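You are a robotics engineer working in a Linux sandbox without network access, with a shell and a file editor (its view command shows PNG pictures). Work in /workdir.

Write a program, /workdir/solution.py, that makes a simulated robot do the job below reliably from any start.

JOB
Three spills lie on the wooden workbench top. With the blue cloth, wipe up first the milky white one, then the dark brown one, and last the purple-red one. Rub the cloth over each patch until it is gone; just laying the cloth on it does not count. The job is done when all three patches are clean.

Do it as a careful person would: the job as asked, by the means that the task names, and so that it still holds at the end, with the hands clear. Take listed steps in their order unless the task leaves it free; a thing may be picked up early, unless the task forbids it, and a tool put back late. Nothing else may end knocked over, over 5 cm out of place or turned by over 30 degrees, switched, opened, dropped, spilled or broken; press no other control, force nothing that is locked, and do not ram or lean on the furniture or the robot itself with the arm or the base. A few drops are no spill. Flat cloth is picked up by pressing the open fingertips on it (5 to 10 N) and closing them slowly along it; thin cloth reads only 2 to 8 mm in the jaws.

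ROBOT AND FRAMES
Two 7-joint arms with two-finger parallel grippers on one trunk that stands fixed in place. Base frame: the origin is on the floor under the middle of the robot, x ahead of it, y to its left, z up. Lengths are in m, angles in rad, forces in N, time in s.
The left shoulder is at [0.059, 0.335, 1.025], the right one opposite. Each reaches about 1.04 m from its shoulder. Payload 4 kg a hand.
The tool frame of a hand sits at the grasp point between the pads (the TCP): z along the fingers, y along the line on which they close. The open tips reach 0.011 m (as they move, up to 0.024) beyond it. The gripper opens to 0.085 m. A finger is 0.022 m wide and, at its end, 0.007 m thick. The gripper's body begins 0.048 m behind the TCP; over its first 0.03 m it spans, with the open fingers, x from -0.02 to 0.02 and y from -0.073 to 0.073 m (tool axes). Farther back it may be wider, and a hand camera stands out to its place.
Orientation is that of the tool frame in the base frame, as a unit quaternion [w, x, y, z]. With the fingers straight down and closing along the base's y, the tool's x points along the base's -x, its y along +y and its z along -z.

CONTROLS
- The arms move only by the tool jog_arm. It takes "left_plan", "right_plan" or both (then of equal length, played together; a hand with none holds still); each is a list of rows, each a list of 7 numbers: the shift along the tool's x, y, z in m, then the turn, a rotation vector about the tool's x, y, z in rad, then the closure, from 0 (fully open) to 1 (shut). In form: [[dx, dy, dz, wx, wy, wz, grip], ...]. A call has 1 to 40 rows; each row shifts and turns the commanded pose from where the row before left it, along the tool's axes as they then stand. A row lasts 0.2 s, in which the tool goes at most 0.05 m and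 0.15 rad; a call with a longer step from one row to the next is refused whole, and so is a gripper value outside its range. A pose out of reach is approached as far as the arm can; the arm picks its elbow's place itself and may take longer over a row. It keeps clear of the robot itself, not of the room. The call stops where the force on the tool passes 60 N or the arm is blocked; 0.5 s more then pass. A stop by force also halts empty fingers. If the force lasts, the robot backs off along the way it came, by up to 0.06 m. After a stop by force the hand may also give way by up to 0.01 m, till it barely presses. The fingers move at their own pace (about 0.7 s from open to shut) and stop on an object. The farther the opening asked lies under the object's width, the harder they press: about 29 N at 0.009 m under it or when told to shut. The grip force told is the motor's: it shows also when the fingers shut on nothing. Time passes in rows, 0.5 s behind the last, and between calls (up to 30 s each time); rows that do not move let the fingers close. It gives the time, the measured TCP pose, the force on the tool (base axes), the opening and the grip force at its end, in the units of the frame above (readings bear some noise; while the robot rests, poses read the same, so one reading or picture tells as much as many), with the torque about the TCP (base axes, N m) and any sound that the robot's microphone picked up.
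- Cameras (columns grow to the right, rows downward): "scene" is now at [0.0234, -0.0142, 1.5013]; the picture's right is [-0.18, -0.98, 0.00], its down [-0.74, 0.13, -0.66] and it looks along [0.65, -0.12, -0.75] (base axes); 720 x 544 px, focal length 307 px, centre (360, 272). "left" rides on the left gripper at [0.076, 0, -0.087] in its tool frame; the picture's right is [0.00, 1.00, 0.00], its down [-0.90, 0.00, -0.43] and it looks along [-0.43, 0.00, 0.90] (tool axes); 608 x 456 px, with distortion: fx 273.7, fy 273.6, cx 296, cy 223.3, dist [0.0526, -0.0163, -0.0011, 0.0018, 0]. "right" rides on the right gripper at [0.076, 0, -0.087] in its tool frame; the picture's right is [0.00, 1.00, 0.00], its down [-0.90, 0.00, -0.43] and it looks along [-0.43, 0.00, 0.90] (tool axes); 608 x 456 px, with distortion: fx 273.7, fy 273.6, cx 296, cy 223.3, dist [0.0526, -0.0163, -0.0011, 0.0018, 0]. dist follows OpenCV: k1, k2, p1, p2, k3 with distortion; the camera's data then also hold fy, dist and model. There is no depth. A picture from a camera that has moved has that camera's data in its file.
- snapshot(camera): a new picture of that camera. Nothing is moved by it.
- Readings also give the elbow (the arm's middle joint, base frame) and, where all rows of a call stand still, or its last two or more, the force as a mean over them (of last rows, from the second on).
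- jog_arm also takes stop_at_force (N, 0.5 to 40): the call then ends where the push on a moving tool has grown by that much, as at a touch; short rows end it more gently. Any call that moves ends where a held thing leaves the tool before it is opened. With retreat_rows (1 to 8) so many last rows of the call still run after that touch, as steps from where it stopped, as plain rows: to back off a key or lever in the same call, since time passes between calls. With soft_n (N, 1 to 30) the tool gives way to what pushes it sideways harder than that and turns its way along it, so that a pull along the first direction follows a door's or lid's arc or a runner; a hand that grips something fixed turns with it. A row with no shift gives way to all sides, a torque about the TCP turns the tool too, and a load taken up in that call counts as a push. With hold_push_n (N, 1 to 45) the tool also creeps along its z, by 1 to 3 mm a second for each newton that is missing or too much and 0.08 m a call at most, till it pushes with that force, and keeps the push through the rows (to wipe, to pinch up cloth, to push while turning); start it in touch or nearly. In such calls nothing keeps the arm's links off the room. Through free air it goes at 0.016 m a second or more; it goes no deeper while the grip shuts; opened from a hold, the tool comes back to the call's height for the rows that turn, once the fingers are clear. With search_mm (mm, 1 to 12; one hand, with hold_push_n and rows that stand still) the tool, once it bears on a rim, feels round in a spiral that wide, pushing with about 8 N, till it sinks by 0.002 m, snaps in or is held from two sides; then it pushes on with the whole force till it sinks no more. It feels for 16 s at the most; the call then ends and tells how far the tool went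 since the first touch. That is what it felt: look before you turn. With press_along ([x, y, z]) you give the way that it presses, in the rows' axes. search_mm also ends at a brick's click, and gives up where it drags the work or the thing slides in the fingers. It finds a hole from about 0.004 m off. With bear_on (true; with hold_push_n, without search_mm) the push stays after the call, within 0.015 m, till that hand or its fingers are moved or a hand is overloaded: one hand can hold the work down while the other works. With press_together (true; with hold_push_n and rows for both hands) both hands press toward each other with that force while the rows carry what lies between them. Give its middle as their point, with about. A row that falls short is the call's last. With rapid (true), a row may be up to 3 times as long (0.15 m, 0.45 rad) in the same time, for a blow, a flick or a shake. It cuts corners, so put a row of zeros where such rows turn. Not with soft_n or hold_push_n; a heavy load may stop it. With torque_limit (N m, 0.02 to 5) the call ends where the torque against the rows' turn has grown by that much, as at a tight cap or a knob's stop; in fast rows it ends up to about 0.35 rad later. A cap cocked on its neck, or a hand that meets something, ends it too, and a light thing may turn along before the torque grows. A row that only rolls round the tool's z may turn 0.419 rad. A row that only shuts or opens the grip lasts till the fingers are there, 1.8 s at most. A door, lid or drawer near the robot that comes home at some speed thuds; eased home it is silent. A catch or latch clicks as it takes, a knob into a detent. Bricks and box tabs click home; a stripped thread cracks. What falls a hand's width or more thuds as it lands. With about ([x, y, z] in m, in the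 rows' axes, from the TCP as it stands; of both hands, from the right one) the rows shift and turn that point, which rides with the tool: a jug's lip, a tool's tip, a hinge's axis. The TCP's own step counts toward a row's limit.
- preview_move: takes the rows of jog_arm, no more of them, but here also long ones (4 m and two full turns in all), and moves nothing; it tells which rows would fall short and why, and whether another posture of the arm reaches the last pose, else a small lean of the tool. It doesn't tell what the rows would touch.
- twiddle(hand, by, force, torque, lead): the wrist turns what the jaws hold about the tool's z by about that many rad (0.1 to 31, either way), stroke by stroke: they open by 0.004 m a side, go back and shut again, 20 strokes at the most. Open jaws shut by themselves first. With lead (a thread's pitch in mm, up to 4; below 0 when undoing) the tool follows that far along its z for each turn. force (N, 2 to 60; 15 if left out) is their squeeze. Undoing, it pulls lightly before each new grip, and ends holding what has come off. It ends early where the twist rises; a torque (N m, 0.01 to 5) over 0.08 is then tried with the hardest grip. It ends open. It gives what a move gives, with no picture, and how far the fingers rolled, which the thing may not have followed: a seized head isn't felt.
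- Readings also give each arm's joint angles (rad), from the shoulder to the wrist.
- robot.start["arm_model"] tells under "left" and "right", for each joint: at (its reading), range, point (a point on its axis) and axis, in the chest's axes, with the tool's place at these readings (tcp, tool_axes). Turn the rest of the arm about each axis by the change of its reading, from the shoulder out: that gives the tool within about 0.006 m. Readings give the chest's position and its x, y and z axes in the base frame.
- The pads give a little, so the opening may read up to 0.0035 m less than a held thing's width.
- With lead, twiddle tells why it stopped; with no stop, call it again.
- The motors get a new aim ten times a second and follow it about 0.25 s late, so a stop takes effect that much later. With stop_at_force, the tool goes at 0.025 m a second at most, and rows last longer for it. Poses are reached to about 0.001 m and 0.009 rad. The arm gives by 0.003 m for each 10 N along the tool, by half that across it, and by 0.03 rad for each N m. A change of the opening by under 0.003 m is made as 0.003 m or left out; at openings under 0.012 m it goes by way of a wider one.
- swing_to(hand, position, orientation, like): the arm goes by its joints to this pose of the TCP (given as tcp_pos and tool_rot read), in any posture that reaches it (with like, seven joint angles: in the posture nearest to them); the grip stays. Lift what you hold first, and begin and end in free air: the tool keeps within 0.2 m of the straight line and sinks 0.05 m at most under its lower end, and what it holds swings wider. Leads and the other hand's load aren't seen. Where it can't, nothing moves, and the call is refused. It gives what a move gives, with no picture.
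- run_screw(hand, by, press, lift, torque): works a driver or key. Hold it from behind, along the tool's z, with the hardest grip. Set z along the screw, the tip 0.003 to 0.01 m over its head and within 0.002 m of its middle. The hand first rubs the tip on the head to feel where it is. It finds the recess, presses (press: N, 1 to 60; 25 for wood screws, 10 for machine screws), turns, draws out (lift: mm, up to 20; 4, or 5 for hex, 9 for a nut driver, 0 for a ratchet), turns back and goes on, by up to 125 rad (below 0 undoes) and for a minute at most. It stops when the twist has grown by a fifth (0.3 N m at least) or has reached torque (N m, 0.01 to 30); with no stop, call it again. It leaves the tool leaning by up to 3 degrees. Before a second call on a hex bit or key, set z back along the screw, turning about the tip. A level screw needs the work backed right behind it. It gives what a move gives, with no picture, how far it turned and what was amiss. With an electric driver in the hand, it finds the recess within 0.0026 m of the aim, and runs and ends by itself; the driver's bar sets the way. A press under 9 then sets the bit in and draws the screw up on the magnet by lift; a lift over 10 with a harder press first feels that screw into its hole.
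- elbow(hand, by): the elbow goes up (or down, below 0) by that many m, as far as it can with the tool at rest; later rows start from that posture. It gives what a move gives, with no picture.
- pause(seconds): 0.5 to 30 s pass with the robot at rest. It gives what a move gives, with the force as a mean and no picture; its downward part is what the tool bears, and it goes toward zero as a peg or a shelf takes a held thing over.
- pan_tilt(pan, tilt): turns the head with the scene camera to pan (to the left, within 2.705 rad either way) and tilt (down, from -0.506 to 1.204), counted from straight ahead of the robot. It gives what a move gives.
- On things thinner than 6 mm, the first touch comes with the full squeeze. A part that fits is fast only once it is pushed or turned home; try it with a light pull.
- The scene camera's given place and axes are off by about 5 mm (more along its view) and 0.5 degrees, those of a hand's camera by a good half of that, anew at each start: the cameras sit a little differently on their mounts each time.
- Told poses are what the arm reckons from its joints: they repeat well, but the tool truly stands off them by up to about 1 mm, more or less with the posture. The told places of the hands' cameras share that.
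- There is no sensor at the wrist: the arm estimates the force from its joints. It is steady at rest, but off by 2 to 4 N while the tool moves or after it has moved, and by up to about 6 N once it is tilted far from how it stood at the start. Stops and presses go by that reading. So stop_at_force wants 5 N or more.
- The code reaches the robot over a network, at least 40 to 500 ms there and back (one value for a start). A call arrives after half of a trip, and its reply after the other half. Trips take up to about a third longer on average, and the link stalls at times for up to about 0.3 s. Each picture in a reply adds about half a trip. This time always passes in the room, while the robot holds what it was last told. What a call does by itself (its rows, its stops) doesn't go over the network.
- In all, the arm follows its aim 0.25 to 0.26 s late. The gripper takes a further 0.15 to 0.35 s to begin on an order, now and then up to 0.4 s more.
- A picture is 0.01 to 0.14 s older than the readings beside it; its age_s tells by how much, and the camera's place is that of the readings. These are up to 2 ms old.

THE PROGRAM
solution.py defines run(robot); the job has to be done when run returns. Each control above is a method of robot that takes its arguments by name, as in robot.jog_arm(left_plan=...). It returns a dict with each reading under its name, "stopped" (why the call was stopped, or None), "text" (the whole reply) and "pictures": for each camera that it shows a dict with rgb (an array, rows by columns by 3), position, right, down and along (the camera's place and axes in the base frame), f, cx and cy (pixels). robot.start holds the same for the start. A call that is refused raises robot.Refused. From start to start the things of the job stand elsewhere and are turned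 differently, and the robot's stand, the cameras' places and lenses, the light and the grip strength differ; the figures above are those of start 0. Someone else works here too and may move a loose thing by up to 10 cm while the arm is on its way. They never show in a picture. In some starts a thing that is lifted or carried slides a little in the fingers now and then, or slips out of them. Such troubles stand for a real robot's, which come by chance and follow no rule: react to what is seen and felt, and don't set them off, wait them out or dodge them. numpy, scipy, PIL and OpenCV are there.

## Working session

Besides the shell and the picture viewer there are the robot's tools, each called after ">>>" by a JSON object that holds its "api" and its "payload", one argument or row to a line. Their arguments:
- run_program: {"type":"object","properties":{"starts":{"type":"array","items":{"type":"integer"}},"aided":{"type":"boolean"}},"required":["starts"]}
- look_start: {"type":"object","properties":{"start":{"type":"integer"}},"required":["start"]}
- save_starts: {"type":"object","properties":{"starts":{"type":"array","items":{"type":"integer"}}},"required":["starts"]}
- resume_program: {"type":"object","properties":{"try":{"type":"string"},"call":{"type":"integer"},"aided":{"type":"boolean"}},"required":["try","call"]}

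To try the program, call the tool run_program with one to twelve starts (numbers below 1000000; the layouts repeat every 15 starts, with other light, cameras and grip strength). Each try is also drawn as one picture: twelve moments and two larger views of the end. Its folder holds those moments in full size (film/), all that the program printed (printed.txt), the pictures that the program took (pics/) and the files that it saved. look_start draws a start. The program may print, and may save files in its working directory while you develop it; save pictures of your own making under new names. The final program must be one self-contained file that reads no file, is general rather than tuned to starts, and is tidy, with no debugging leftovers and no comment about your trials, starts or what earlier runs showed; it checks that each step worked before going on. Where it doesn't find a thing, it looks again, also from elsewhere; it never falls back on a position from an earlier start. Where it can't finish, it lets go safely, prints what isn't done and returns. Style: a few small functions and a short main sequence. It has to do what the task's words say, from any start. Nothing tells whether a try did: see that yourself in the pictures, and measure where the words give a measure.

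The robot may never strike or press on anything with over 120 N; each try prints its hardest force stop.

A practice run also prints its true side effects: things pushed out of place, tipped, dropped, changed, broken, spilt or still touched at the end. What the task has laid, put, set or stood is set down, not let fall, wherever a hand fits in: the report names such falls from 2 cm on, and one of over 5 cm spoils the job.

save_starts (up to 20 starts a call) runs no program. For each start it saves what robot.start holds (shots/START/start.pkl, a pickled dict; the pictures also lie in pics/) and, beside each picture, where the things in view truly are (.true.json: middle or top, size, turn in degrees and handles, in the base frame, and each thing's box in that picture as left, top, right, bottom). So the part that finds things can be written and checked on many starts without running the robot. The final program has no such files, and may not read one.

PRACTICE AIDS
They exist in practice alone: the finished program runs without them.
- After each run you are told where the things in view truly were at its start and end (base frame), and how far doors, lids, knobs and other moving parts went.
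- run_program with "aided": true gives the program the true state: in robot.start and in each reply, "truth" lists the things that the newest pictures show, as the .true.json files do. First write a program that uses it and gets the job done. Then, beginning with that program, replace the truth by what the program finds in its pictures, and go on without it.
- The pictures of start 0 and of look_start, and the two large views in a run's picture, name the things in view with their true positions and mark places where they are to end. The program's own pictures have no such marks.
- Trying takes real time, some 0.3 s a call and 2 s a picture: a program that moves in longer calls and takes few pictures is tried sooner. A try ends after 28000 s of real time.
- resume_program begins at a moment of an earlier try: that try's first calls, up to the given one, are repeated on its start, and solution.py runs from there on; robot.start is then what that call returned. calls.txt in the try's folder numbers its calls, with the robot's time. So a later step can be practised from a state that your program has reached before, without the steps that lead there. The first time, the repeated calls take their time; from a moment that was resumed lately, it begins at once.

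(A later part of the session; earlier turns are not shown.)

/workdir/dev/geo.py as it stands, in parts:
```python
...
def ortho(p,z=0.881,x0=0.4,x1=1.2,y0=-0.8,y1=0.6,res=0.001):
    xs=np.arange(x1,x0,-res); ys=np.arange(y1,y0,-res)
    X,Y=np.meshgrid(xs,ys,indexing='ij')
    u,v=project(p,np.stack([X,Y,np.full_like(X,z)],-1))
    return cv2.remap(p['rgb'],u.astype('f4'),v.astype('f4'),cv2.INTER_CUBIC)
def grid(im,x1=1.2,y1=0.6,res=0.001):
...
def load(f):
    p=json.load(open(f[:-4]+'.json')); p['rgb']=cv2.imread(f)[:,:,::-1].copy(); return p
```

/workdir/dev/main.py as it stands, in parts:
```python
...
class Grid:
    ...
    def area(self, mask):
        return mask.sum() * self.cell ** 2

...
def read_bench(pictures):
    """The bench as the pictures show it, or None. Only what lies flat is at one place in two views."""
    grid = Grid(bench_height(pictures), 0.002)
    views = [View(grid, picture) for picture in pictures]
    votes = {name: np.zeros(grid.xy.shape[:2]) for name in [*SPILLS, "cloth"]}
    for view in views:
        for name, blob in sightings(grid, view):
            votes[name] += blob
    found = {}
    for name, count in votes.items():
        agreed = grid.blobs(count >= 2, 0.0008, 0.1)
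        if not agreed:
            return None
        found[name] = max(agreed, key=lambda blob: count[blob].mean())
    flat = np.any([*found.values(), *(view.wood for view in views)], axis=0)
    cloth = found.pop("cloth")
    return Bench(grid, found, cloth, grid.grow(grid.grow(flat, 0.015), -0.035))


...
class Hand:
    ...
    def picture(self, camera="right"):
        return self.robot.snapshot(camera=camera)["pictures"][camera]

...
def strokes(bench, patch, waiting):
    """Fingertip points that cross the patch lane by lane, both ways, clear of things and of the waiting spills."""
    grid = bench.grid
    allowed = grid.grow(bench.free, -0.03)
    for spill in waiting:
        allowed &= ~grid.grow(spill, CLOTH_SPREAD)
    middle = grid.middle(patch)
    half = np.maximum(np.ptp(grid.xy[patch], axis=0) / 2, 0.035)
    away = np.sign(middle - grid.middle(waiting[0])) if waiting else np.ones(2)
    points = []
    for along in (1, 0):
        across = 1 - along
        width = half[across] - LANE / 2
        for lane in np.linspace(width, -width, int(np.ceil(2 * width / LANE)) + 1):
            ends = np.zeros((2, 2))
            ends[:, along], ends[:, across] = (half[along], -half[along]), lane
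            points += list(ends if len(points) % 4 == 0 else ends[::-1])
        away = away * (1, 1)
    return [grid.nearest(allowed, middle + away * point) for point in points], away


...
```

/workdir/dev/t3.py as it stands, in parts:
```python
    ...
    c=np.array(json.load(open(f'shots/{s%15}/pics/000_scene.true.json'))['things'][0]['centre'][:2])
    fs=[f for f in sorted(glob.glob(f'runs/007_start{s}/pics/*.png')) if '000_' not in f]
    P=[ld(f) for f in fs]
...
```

View /workdir/dev/o.png

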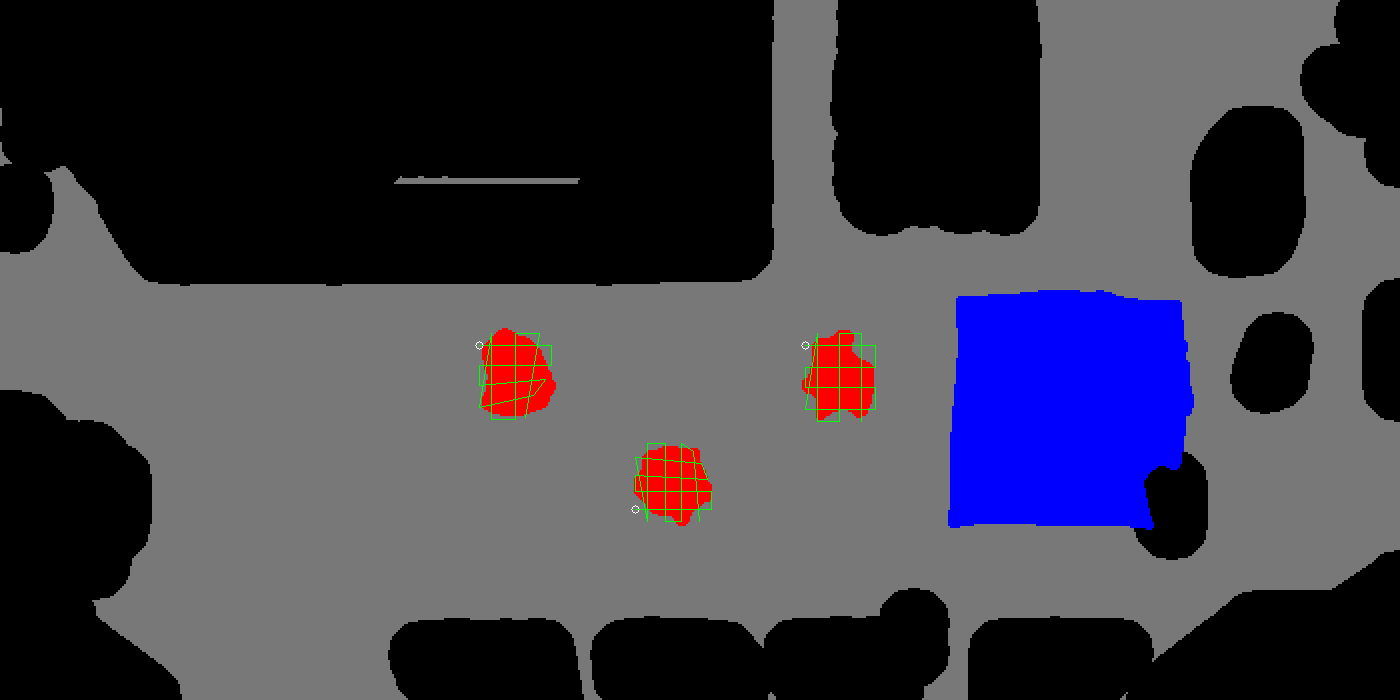

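```bash
cd /workdir; python3 - <<'E'
s=open('dev/main.py').read()
s=s.replace("half = np.maximum(np.ptp(grid.xy[patch], axis=0) / 2, 0.035)","half = np.maximum(np.ptp(grid.xy[patch], axis=0) / 2 + 0.01, 0.04)")
s=s.replace("        away = away * (1, 1)\n","")
s=s.replace("flat = np.any([*found.values(), *(view.wood for view in views)], axis=0)","flat = np.any([*found.values(), votes[\"cloth\"] > 0, *(view.wood for view in views)], axis=0)")
open('dev/main.py','w').write(s)
E
cat > dev/dbg.py <<'E'


# ---- development wrapper
class Logged:
    def __init__(s,r): s._r=r; s.start=r.start; s.Refused=r.Refused; s.log=open('log.txt','w')
    def __getattr__(s,n):
        def f(**k):
            r=getattr(s._r,n)(**k)
            ex=[l[:150] for l in r['text'].split('\n') if not l.startswith(('left_','right_','t:','chest','head pan')) and 'allow a turn' not in l]
            if n=='snapshot':
                t=[t for t in r.get('truth',[]) or [] if 'cloth' in t['name']]
                print('   snap',k['camera'],*[(x['centre'],x.get('own_corners')) for x in t],file=s.log)
            else:
                print(r['t'],n,len(k.get('right_plan',[])),[a for a in k if 'plan' not in a],r['right_tcp_pos'],'F',r['right_ft_force'],'w',r['right_gripper_width'],'q',r['right_joint angles'],ex,file=s.log)
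            s.log.flush()
            return r
        return f
_run=run; _inspect=inspect
def inspect(hand,bench,name):
    m=_inspect(hand,bench,name)
    print(name,'remnant cm2 %.1f'%(bench.grid.area(m)*1e4),'t',hand.readings['t'])
    hand.picture('scene')
    return m
def run(robot): _run(Logged(robot))
E
cat dev/main.py dev/dbg.py > solution.py
```

```text
(no output)
```

>>> {"api": "run_program", "payload": {
  "starts": [0,7,33,29],
  "aided": true
}}

```text
start 0: the program ran to its end; ended at 22 s after 13 calls; force stops 0; side effects: rag is still touched; rag was laid on the spill, not wiped over it; picture: runs/008_start0/film.png
truly, at the start (base frame, m): microfibre cloth middle [0.792, -0.372, 0.883], its own corners [[0.669, -0.246, 0.883], [0.665, -0.485, 0.883], [0.906, -0.492, 0.883], [0.911, -0.253, 0.883]], 100% lying open
truly, at the end (base frame, m): microfibre cloth middle [0.806, -0.372, 1.032], its own corners [[0.787, -0.342, 0.944], [0.775, -0.407, 0.946], [0.868, -0.414, 0.984], [0.834, -0.339, 0.963]], 23% lying open; sanding block middle [0.828, -0.59, 0.895], turned -20.0 degrees; sponge middle [1.0, -0.48, 0.896]; kitchen scale tare button middle [1.002, -0.225, 0.899], slid to -0.0 (shut 0.0, open 0.002); vice screw bar middle [0.558, 0.67, 0.926], turned to -0.0 degrees (shut 0.0, open 200.0); vice jaw middle [0.633, 0.67, 0.95], slid to -0.0 (shut 0.0, open 0.08); measuring jug middle [1.128, -0.39, 0.952], turned -60.0 degrees; right workbench drawer middle [0.858, -0.272, 0.741], slid to 0.0 (shut 0.0, open 0.385); kitchen scale middle [1.088, -0.17, 0.889], turned -90.0 degrees; small spray bottle middle [1.128, -0.59, 0.992], turned -120.0 degrees
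truly, parts that move: vice screw bar turns from 0 (shut) to 200 (open) degrees: -0 at the start, -0 to -0 on the way, -0 at the end; vice jaw slides from 0 (shut) to 80 (open) mm: -0 at the start, -0 to -0 on the way, -0 at the end; kitchen scale tare button slides from 0 (shut) to 2 (open) mm: -0 at the start, -0 to -0 on the way, -0 at the end; right workbench drawer slides from 0 (shut) to 385 (open) mm: 0 at the start, 0 to 0 on the way, 0 at the end; small spray bottle trigger turns from 0 (shut) to 20 (open) degrees: -0 at the start, -0 to -0 on the way, -0 at the end; bucket handle turns from 93 (shut) to -93 (open) degrees: 93 at the start, 93 to 93 on the way, 93 at the end
Gave up: a spill is out of reach
left: ['milky white', 'dark brown', 'purple-red']

start 7: the program ran to its end; ended at 117 s after 41 calls; force stops 0; side effects: none; picture: runs/008_start7/film.png
truly, at the start (base frame, m): microfibre cloth middle [0.692, -0.322, 0.883], its own corners [[0.569, -0.196, 0.883], [0.565, -0.435, 0.883], [0.806, -0.442, 0.883], [0.811, -0.203, 0.883]], 100% lying open
truly, at the end (base frame, m): microfibre cloth middle [0.694, -0.321, 0.898], its own corners [[0.686, -0.323, 0.887], [0.68, -0.321, 0.883], [0.803, -0.34, 0.883], [0.746, -0.294, 0.883]], 30% lying open; sanding block middle [0.728, -0.54, 0.895], turned -20.0 degrees; kitchen scale tare button middle [0.928, -0.195, 0.899], slid to -0.0 (shut 0.0, open 0.002); sponge middle [0.926, -0.45, 0.896]; vice jaw middle [0.533, 0.72, 0.95], slid to -0.0 (shut 0.0, open 0.08); vice screw bar middle [0.458, 0.72, 0.926], turned to -0.0 degrees (shut 0.0, open 200.0); measuring jug middle [1.054, -0.36, 0.952], turned -60.0 degrees; right workbench drawer middle [0.758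, -0.222, 0.741], slid to 0.0 (shut 0.0, open 0.385); kitchen scale middle [1.014, -0.14, 0.889], turned -90.0 degrees
truly, parts that move: vice jaw slides from 0 (shut) to 80 (open) mm: -0 at the start, -0 to -0 on the way, -0 at the end; vice screw bar turns from 0 (shut) to 200 (open) degrees: -0 at the start, -0 to -0 on the way, -0 at the end; right workbench drawer slides from 0 (shut) to 385 (open) mm: 0 at the start, 0 to 0 on the way, 0 at the end; kitchen scale tare button slides from 0 (shut) to 2 (open) mm: -0 at the start, -0 to -0 on the way, -0 at the end; small spray bottle trigger turns from 0 (shut) to 20 (open) degrees: -0 at the start, -0 to -0 on the way, -0 at the end; bucket handle turns from 93 (shut) to -93 (open) degrees: 93 at the start, 93 to 93 on the way, 93 at the end; bottom tool chest drawer slides from 0 (shut) to 215 (open) mm: 0 at the start, 0 to 0 on the way, 0 at the end; third tool chest drawer slides from 0 (shut) to 215 (open) mm: 0 at the start, 0 to 0 on the way, 0 at the end
milky white remnant cm2 0.0 t 55.8
dark brown remnant cm2 0.0 t 79.1
purple-red remnant cm2 0.0 t 103.4
left: []

start 33: the program ran to its end; ended at 98 s after 43 calls; force stops 0; side effects: none; picture: runs/008_start33/film.png
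truly, at the start (base frame, m): microfibre cloth middle [0.692, -0.422, 0.883], its own corners [[0.569, -0.296, 0.883], [0.565, -0.535, 0.883], [0.806, -0.542, 0.883], [0.811, -0.303, 0.883]], 100% lying open
truly, at the end (base frame, m): microfibre cloth middle [0.693, -0.413, 0.901], its own corners [[0.63, -0.371, 0.893], [0.672, -0.373, 0.884], [0.727, -0.474, 0.883], [0.746, -0.366, 0.883]], 24% lying open; vice jaw middle [0.533, 0.62, 0.95], slid to -0.0 (shut 0.0, open 0.08); vice screw bar middle [0.458, 0.62, 0.926], turned to -0.0 degrees (shut 0.0, open 200.0); kitchen scale tare button middle [0.902, -0.345, 0.899], slid to -0.0 (shut 0.0, open 0.002); sanding block middle [0.728, -0.64, 0.895], turned -20.0 degrees; sponge middle [0.9, -0.6, 0.896]; measuring jug middle [1.028, -0.511, 0.952], turned -60.0 degrees; kitchen scale middle [0.988, -0.29, 0.889], turned -90.0 degrees; right workbench drawer middle [0.758, -0.322, 0.741], slid to 0.0 (shut 0.0, open 0.385)
truly, parts that move: vice jaw slides from 0 (shut) to 80 (open) mm: -0 at the start, -0 to -0 on the way, -0 at the end; vice screw bar turns from 0 (shut) to 200 (open) degrees: -0 at the start, -0 to -0 on the way, -0 at the end; right workbench drawer slides from 0 (shut) to 385 (open) mm: 0 at the start, 0 to 0 on the way, 0 at the end; kitchen scale tare button slides from 0 (shut) to 2 (open) mm: -0 at the start, -0 to -0 on the way, -0 at the end; bucket handle turns from 93 (shut) to -93 (open) degrees: 93 at the start, 93 to 93 on the way, 93 at the end; small spray bottle trigger turns from 0 (shut) to 20 (open) degrees: -0 at the start, -0 to -0 on the way, -0 at the end; bottom tool chest drawer slides from 0 (shut) to 215 (open) mm: 0 at the start, 0 to 0 on the way,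 0 at the end; third tool chest drawer slides from 0 (shut) to 215 (open) mm: 0 at the start, 0 to 0 on the way, 0 at the end
milky white remnant cm2 0.0 t 46.5
dark brown remnant cm2 0.0 t 67.8
purple-red remnant cm2 0.0 t 88.7
left: []

start 29: the program ran to its end; ended at 26 s after 13 calls; force stops 0; side effects: rag is still touched; rag was laid on the spill, not wiped over it; picture: runs/008_start29/film.png
truly, at the start (base frame, m): microfibre cloth middle [0.792, -0.372, 0.883], its own corners [[0.669, -0.246, 0.883], [0.665, -0.485, 0.883], [0.906, -0.492, 0.883], [0.911, -0.253, 0.883]], 100% lying open
truly, at the end (base frame, m): microfibre cloth middle [0.8, -0.367, 1.034], its own corners [[0.757, -0.354, 0.947], [0.742, -0.404, 0.952], [0.865, -0.367, 0.969], [0.834, -0.356, 0.968]], 22% lying open; sanding block middle [0.828, -0.59, 0.895], turned -20.0 degrees; vice screw bar middle [0.558, 0.67, 0.926], turned to -0.0 degrees (shut 0.0, open 200.0); kitchen scale tare button middle [1.051, -0.245, 0.899], slid to -0.0 (shut 0.0, open 0.002); sponge middle [1.049, -0.5, 0.896]; vice jaw middle [0.633, 0.67, 0.95], slid to -0.0 (shut 0.0, open 0.08); right workbench drawer middle [0.858, -0.272, 0.741], slid to 0.0 (shut 0.0, open 0.385); measuring jug middle [1.176, -0.41, 0.952], turned -60.0 degrees; kitchen scale middle [1.137, -0.19, 0.889], turned -90.0 degrees
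truly, parts that move: vice screw bar turns from 0 (shut) to 200 (open) degrees: -0 at the start, -0 to -0 on the way, -0 at the end; vice jaw slides from 0 (shut) to 80 (open) mm: -0 at the start, -0 to -0 on the way, -0 at the end; right workbench drawer slides from 0 (shut) to 385 (open) mm: 0 at the start, 0 to 0 on the way, 0 at the end; kitchen scale tare button slides from 0 (shut) to 2 (open) mm: -0 at the start, -0 to -0 on the way, -0 at the end; bucket handle turns from 93 (shut) to -93 (open) degrees: 93 at the start, 93 to 93 on the way, 93 at the end
Gave up: a spill is out of reach
left: ['milky white', 'dark brown', 'purple-red']
```

```bash
cd /workdir; ls -l --time-style=full-iso runs/008_start7/printed.txt runs/008_start7/solution.py | cut -c24-; cut -c1-175 runs/008_start7/log.txt | sed 's/\[\[.*//' | grep -v snap; cat > dev/sheet.py <<'E'
import sys; sys.path.insert(0,'dev')
from geo import *
import glob,os
# sheet.py rundir... : top views of every scene/right picture after the survey
rows=[]
for d in sys.argv[1:]:
    fs=[f for f in sorted(glob.glob(d+'/pics/*.png')) if '000_' not in f and 'left' not in f]
    ims=[]
    for f in fs:
        o=ortho(load(f),x0=0.5,x1=0.98,y0=-0.55,y1=0.35,res=0.0025)[:192,:360].copy()
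        cv2.putText(o,d.split('_')[-1]+' '+os.path.basename(f)[:-4],(3,12),0,.45,(0,255,0),1); ims.append(o)
    while len(ims)%5: ims.append(np.zeros_like(ims[0]))
    rows+=[np.hstack(ims[i:i+5]) for i in range(0,len(ims),5)]
cv2.imwrite('dev/o.png',np.vstack(rows)[:,:,::-1])
E
python3 dev/sheet.py runs/008_start7 runs/008_start33
```

```text
t   113 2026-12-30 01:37:47.297803730 +0000 runs/008_start7/printed.txt
t 21191 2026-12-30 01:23:20.263566472 +0000 runs/008_start7/solution.py
5.0 jog_arm 21 [] [0.58, -0.3604, 1.1304] F [0.9, 1.8, 2.0] w 0.0851 q [-0.716, 0.229, -0.257, 1.714, -0.927, 1.018, 1.616] []
6.4 pan_tilt 0 ['pan', 'tilt'] [0.5801, -0.3602, 1.1306] F [1.0, 1.8, 2.1] w 0.0851 q [-0.716, 0.229, -0.257, 1.714, -0.927, 1.018, 1.616] []
11.8 jog_arm 6 [] [0.614, -0.3138, 1.104] F [-0.4, -0.7, 2.8] w 0.0851 q [0.246, 0.262, 0.297, 1.473, -0.124, 0.97, 0.108] []
14.6 jog_arm 5 [] [0.6962, -0.3188, 0.9334] F [-0.9, 0.7, 0.3] w 0.0851 q [0.147, 0.686, 0.25, 1.283, -0.215, 0.935, 0.157] []
17.9 jog_arm 14 ['stop_at_force'] [0.6967, -0.3184, 0.8967] F [0.8, -0.5, 3.4] w 0.0851 q [0.141, 0.724, 0.234, 1.335, -0.223, 0.843, 0.168] ["stopped in row 12 (right hand): 
29.5 jog_arm 18 ['hold_push_n', 'press_along'] [0.6969, -0.319, 0.9089] F [-0.3, 0.3, 7.0] w 0.0079 q [0.138, 0.709, 0.232, 1.325, -0.223, 0.864, 0.166] []
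31.7 jog_arm 6 [] [0.6977, -0.3189, 1.1082] F [-0.8, 0.8, 1.0] w 0.0076 q [0.119, 0.625, 0.255, 0.824, -0.173, 1.447, 0.098] []
36.8 jog_arm 20 [] [0.762, 0.2805, 0.9434] F [1.7, 0.3, 3.5] w 0.0073 q [0.728, 1.101, 0.04, 0.787, -0.093, 0.278, 0.059] []
40.2 jog_arm 17 ['stop_at_force'] [0.7635, 0.2804, 0.9158] F [0.3, 2.2, 4.8] w 0.0073 q [0.721, 1.133, 0.026, 0.82, -0.091, 0.201, 0.068] ["stopped in row 12 (right hand): the
49.1 jog_arm 40 ['hold_push_n', 'press_along'] [0.7057, 0.2309, 0.911] F [-4.4, 1.9, 14.0] w 0.0073 q [0.688, 0.958, -0.04, 1.251, -0.086, -0.061, 0.115] []
51.7 jog_arm 8 ['hold_push_n', 'press_along'] [0.682, 0.2224, 0.9114] F [1.9, 0.9, 11.5] w 0.0073 q [0.731, 0.911, 0.002, 1.363, -0.115, -0.131, 0.106] []
53.9 jog_arm 6 [] [0.68, 0.2259, 1.1027] F [-0.7, 3.3, 0.2] w 0.0073 q [0.757, 0.698, 0.063, 1.094, -0.11, 0.382, 0.084] []
55.8 jog_arm 5 [] [0.6944, 0.0236, 1.1136] F [1.6, 1.0, 2.4] w 0.0073 q [0.55, 0.59, 0.108, 1.005, -0.115, 0.941, 0.08] []
60.3 jog_arm 10 [] [0.5725, 0.1264, 0.944] F [0.5, 2.1, 0.8] w 0.0073 q [0.897, 0.595, 0.192, 1.73, -0.051, 0.031, -0.093] []
63.0 jog_arm 17 ['stop_at_force'] [0.5726, 0.1268, 0.9203] F [-0.5, 0.9, 5.3] w 0.0073 q [0.892, 0.635, 0.185, 1.752, -0.054, -0.031, -0.094] ["stopped in row 9 (right hand): 
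71.9 jog_arm 40 ['hold_push_n', 'press_along'] [0.6642, 0.0698, 0.9153] F [0.8, 5.2, 9.7] w 0.0073 q [0.489, 0.712, -0.108, 1.623, 0.106, -0.002, -0.01] []
75.3 jog_arm 12 ['hold_push_n', 'press_along'] [0.6589, 0.0651, 0.9152] F [-2.8, 2.6, 11.7] w 0.0073 q [0.489, 0.7, -0.106, 1.641, 0.12, 0.003, -0.024] []
77.2 jog_arm 5 [] [0.6599, 0.0643, 1.1069] F [0.9, 2.8, 2.6] w 0.0073 q [0.513, 0.478, -0.103, 1.339, 0.096, 0.532, -0.063] []
79.1 jog_arm 5 [] [0.6938, -0.1347, 1.1144] F [-1.3, 2.3, 3.0] w 0.0073 q [0.258, 0.435, -0.052, 1.253, 0.016, 0.855, 0.007] []
83.9 jog_arm 9 [] [0.7616, -0.0406, 0.9444] F [0.0, -0.4, 2.5] w 0.0073 q [0.401, 0.724, 0.007, 1.456, 0.094, 0.161, -0.106] []
87.2 jog_arm 17 ['stop_at_force'] [0.762, -0.0411, 0.9112] F [3.2, 2.2, 6.0] w 0.0073 q [0.407, 0.773, 0.019, 1.492, 0.093, 0.07, -0.11] ["stopped in row 12 (right hand): the 
96.1 jog_arm 40 ['hold_push_n', 'press_along'] [0.661, -0.0928, 0.9086] F [1.1, 7.2, 11.6] w 0.0076 q [0.377, 0.593, 0.007, 1.922, 0.033, -0.194, -0.031] []
99.3 jog_arm 11 ['hold_push_n', 'press_along'] [0.6633, -0.1218, 0.9086] F [4.7, 1.3, 13.3] w 0.0073 q [0.274, 0.585, -0.054, 1.948, 0.058, -0.213, 0.003] []
101.4 jog_arm 6 [] [0.6625, -0.1206, 1.1051] F [1.1, 1.8, 1.4] w 0.0073 q [0.258, 0.293, -0.087, 1.627, 0.031, 0.424, -0.012] []
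103.4 jog_arm 5 [] [0.694, -0.3034, 1.1148] F [-0.7, 0.8, 1.8] w 0.0073 q [0.049, 0.36, 0.019, 1.367, -0.019, 0.812, 0.021] []
107.7 jog_arm 6 [] [0.696, -0.3206, 0.949] F [-0.2, 0.7, 2.3] w 0.0073 q [0.03, 0.665, 0.03, 1.257, -0.023, 0.956, 0.031] []
110.7 jog_arm 18 ['stop_at_force'] [0.6975, -0.3207, 0.9219] F [0.3, -0.5, 4.4] w 0.0073 q [0.03, 0.695, 0.03, 1.293, -0.023, 0.89, 0.031] ["stopped in row 10 (right hand): th
114.4 jog_arm 4 [] [0.6962, -0.3212, 0.9198] F [1.3, -0.3, 1.4] w 0.0848 q [0.028, 0.698, 0.03, 1.292, -0.023, 0.895, 0.033] []
116.5 jog_arm 6 [] [0.6952, -0.322, 1.1238] F [-0.6, 0.0, 0.3] w 0.0851 q [0.021, 0.623, 0.035, 0.766, -0.03, 1.492, 0.024] []
```

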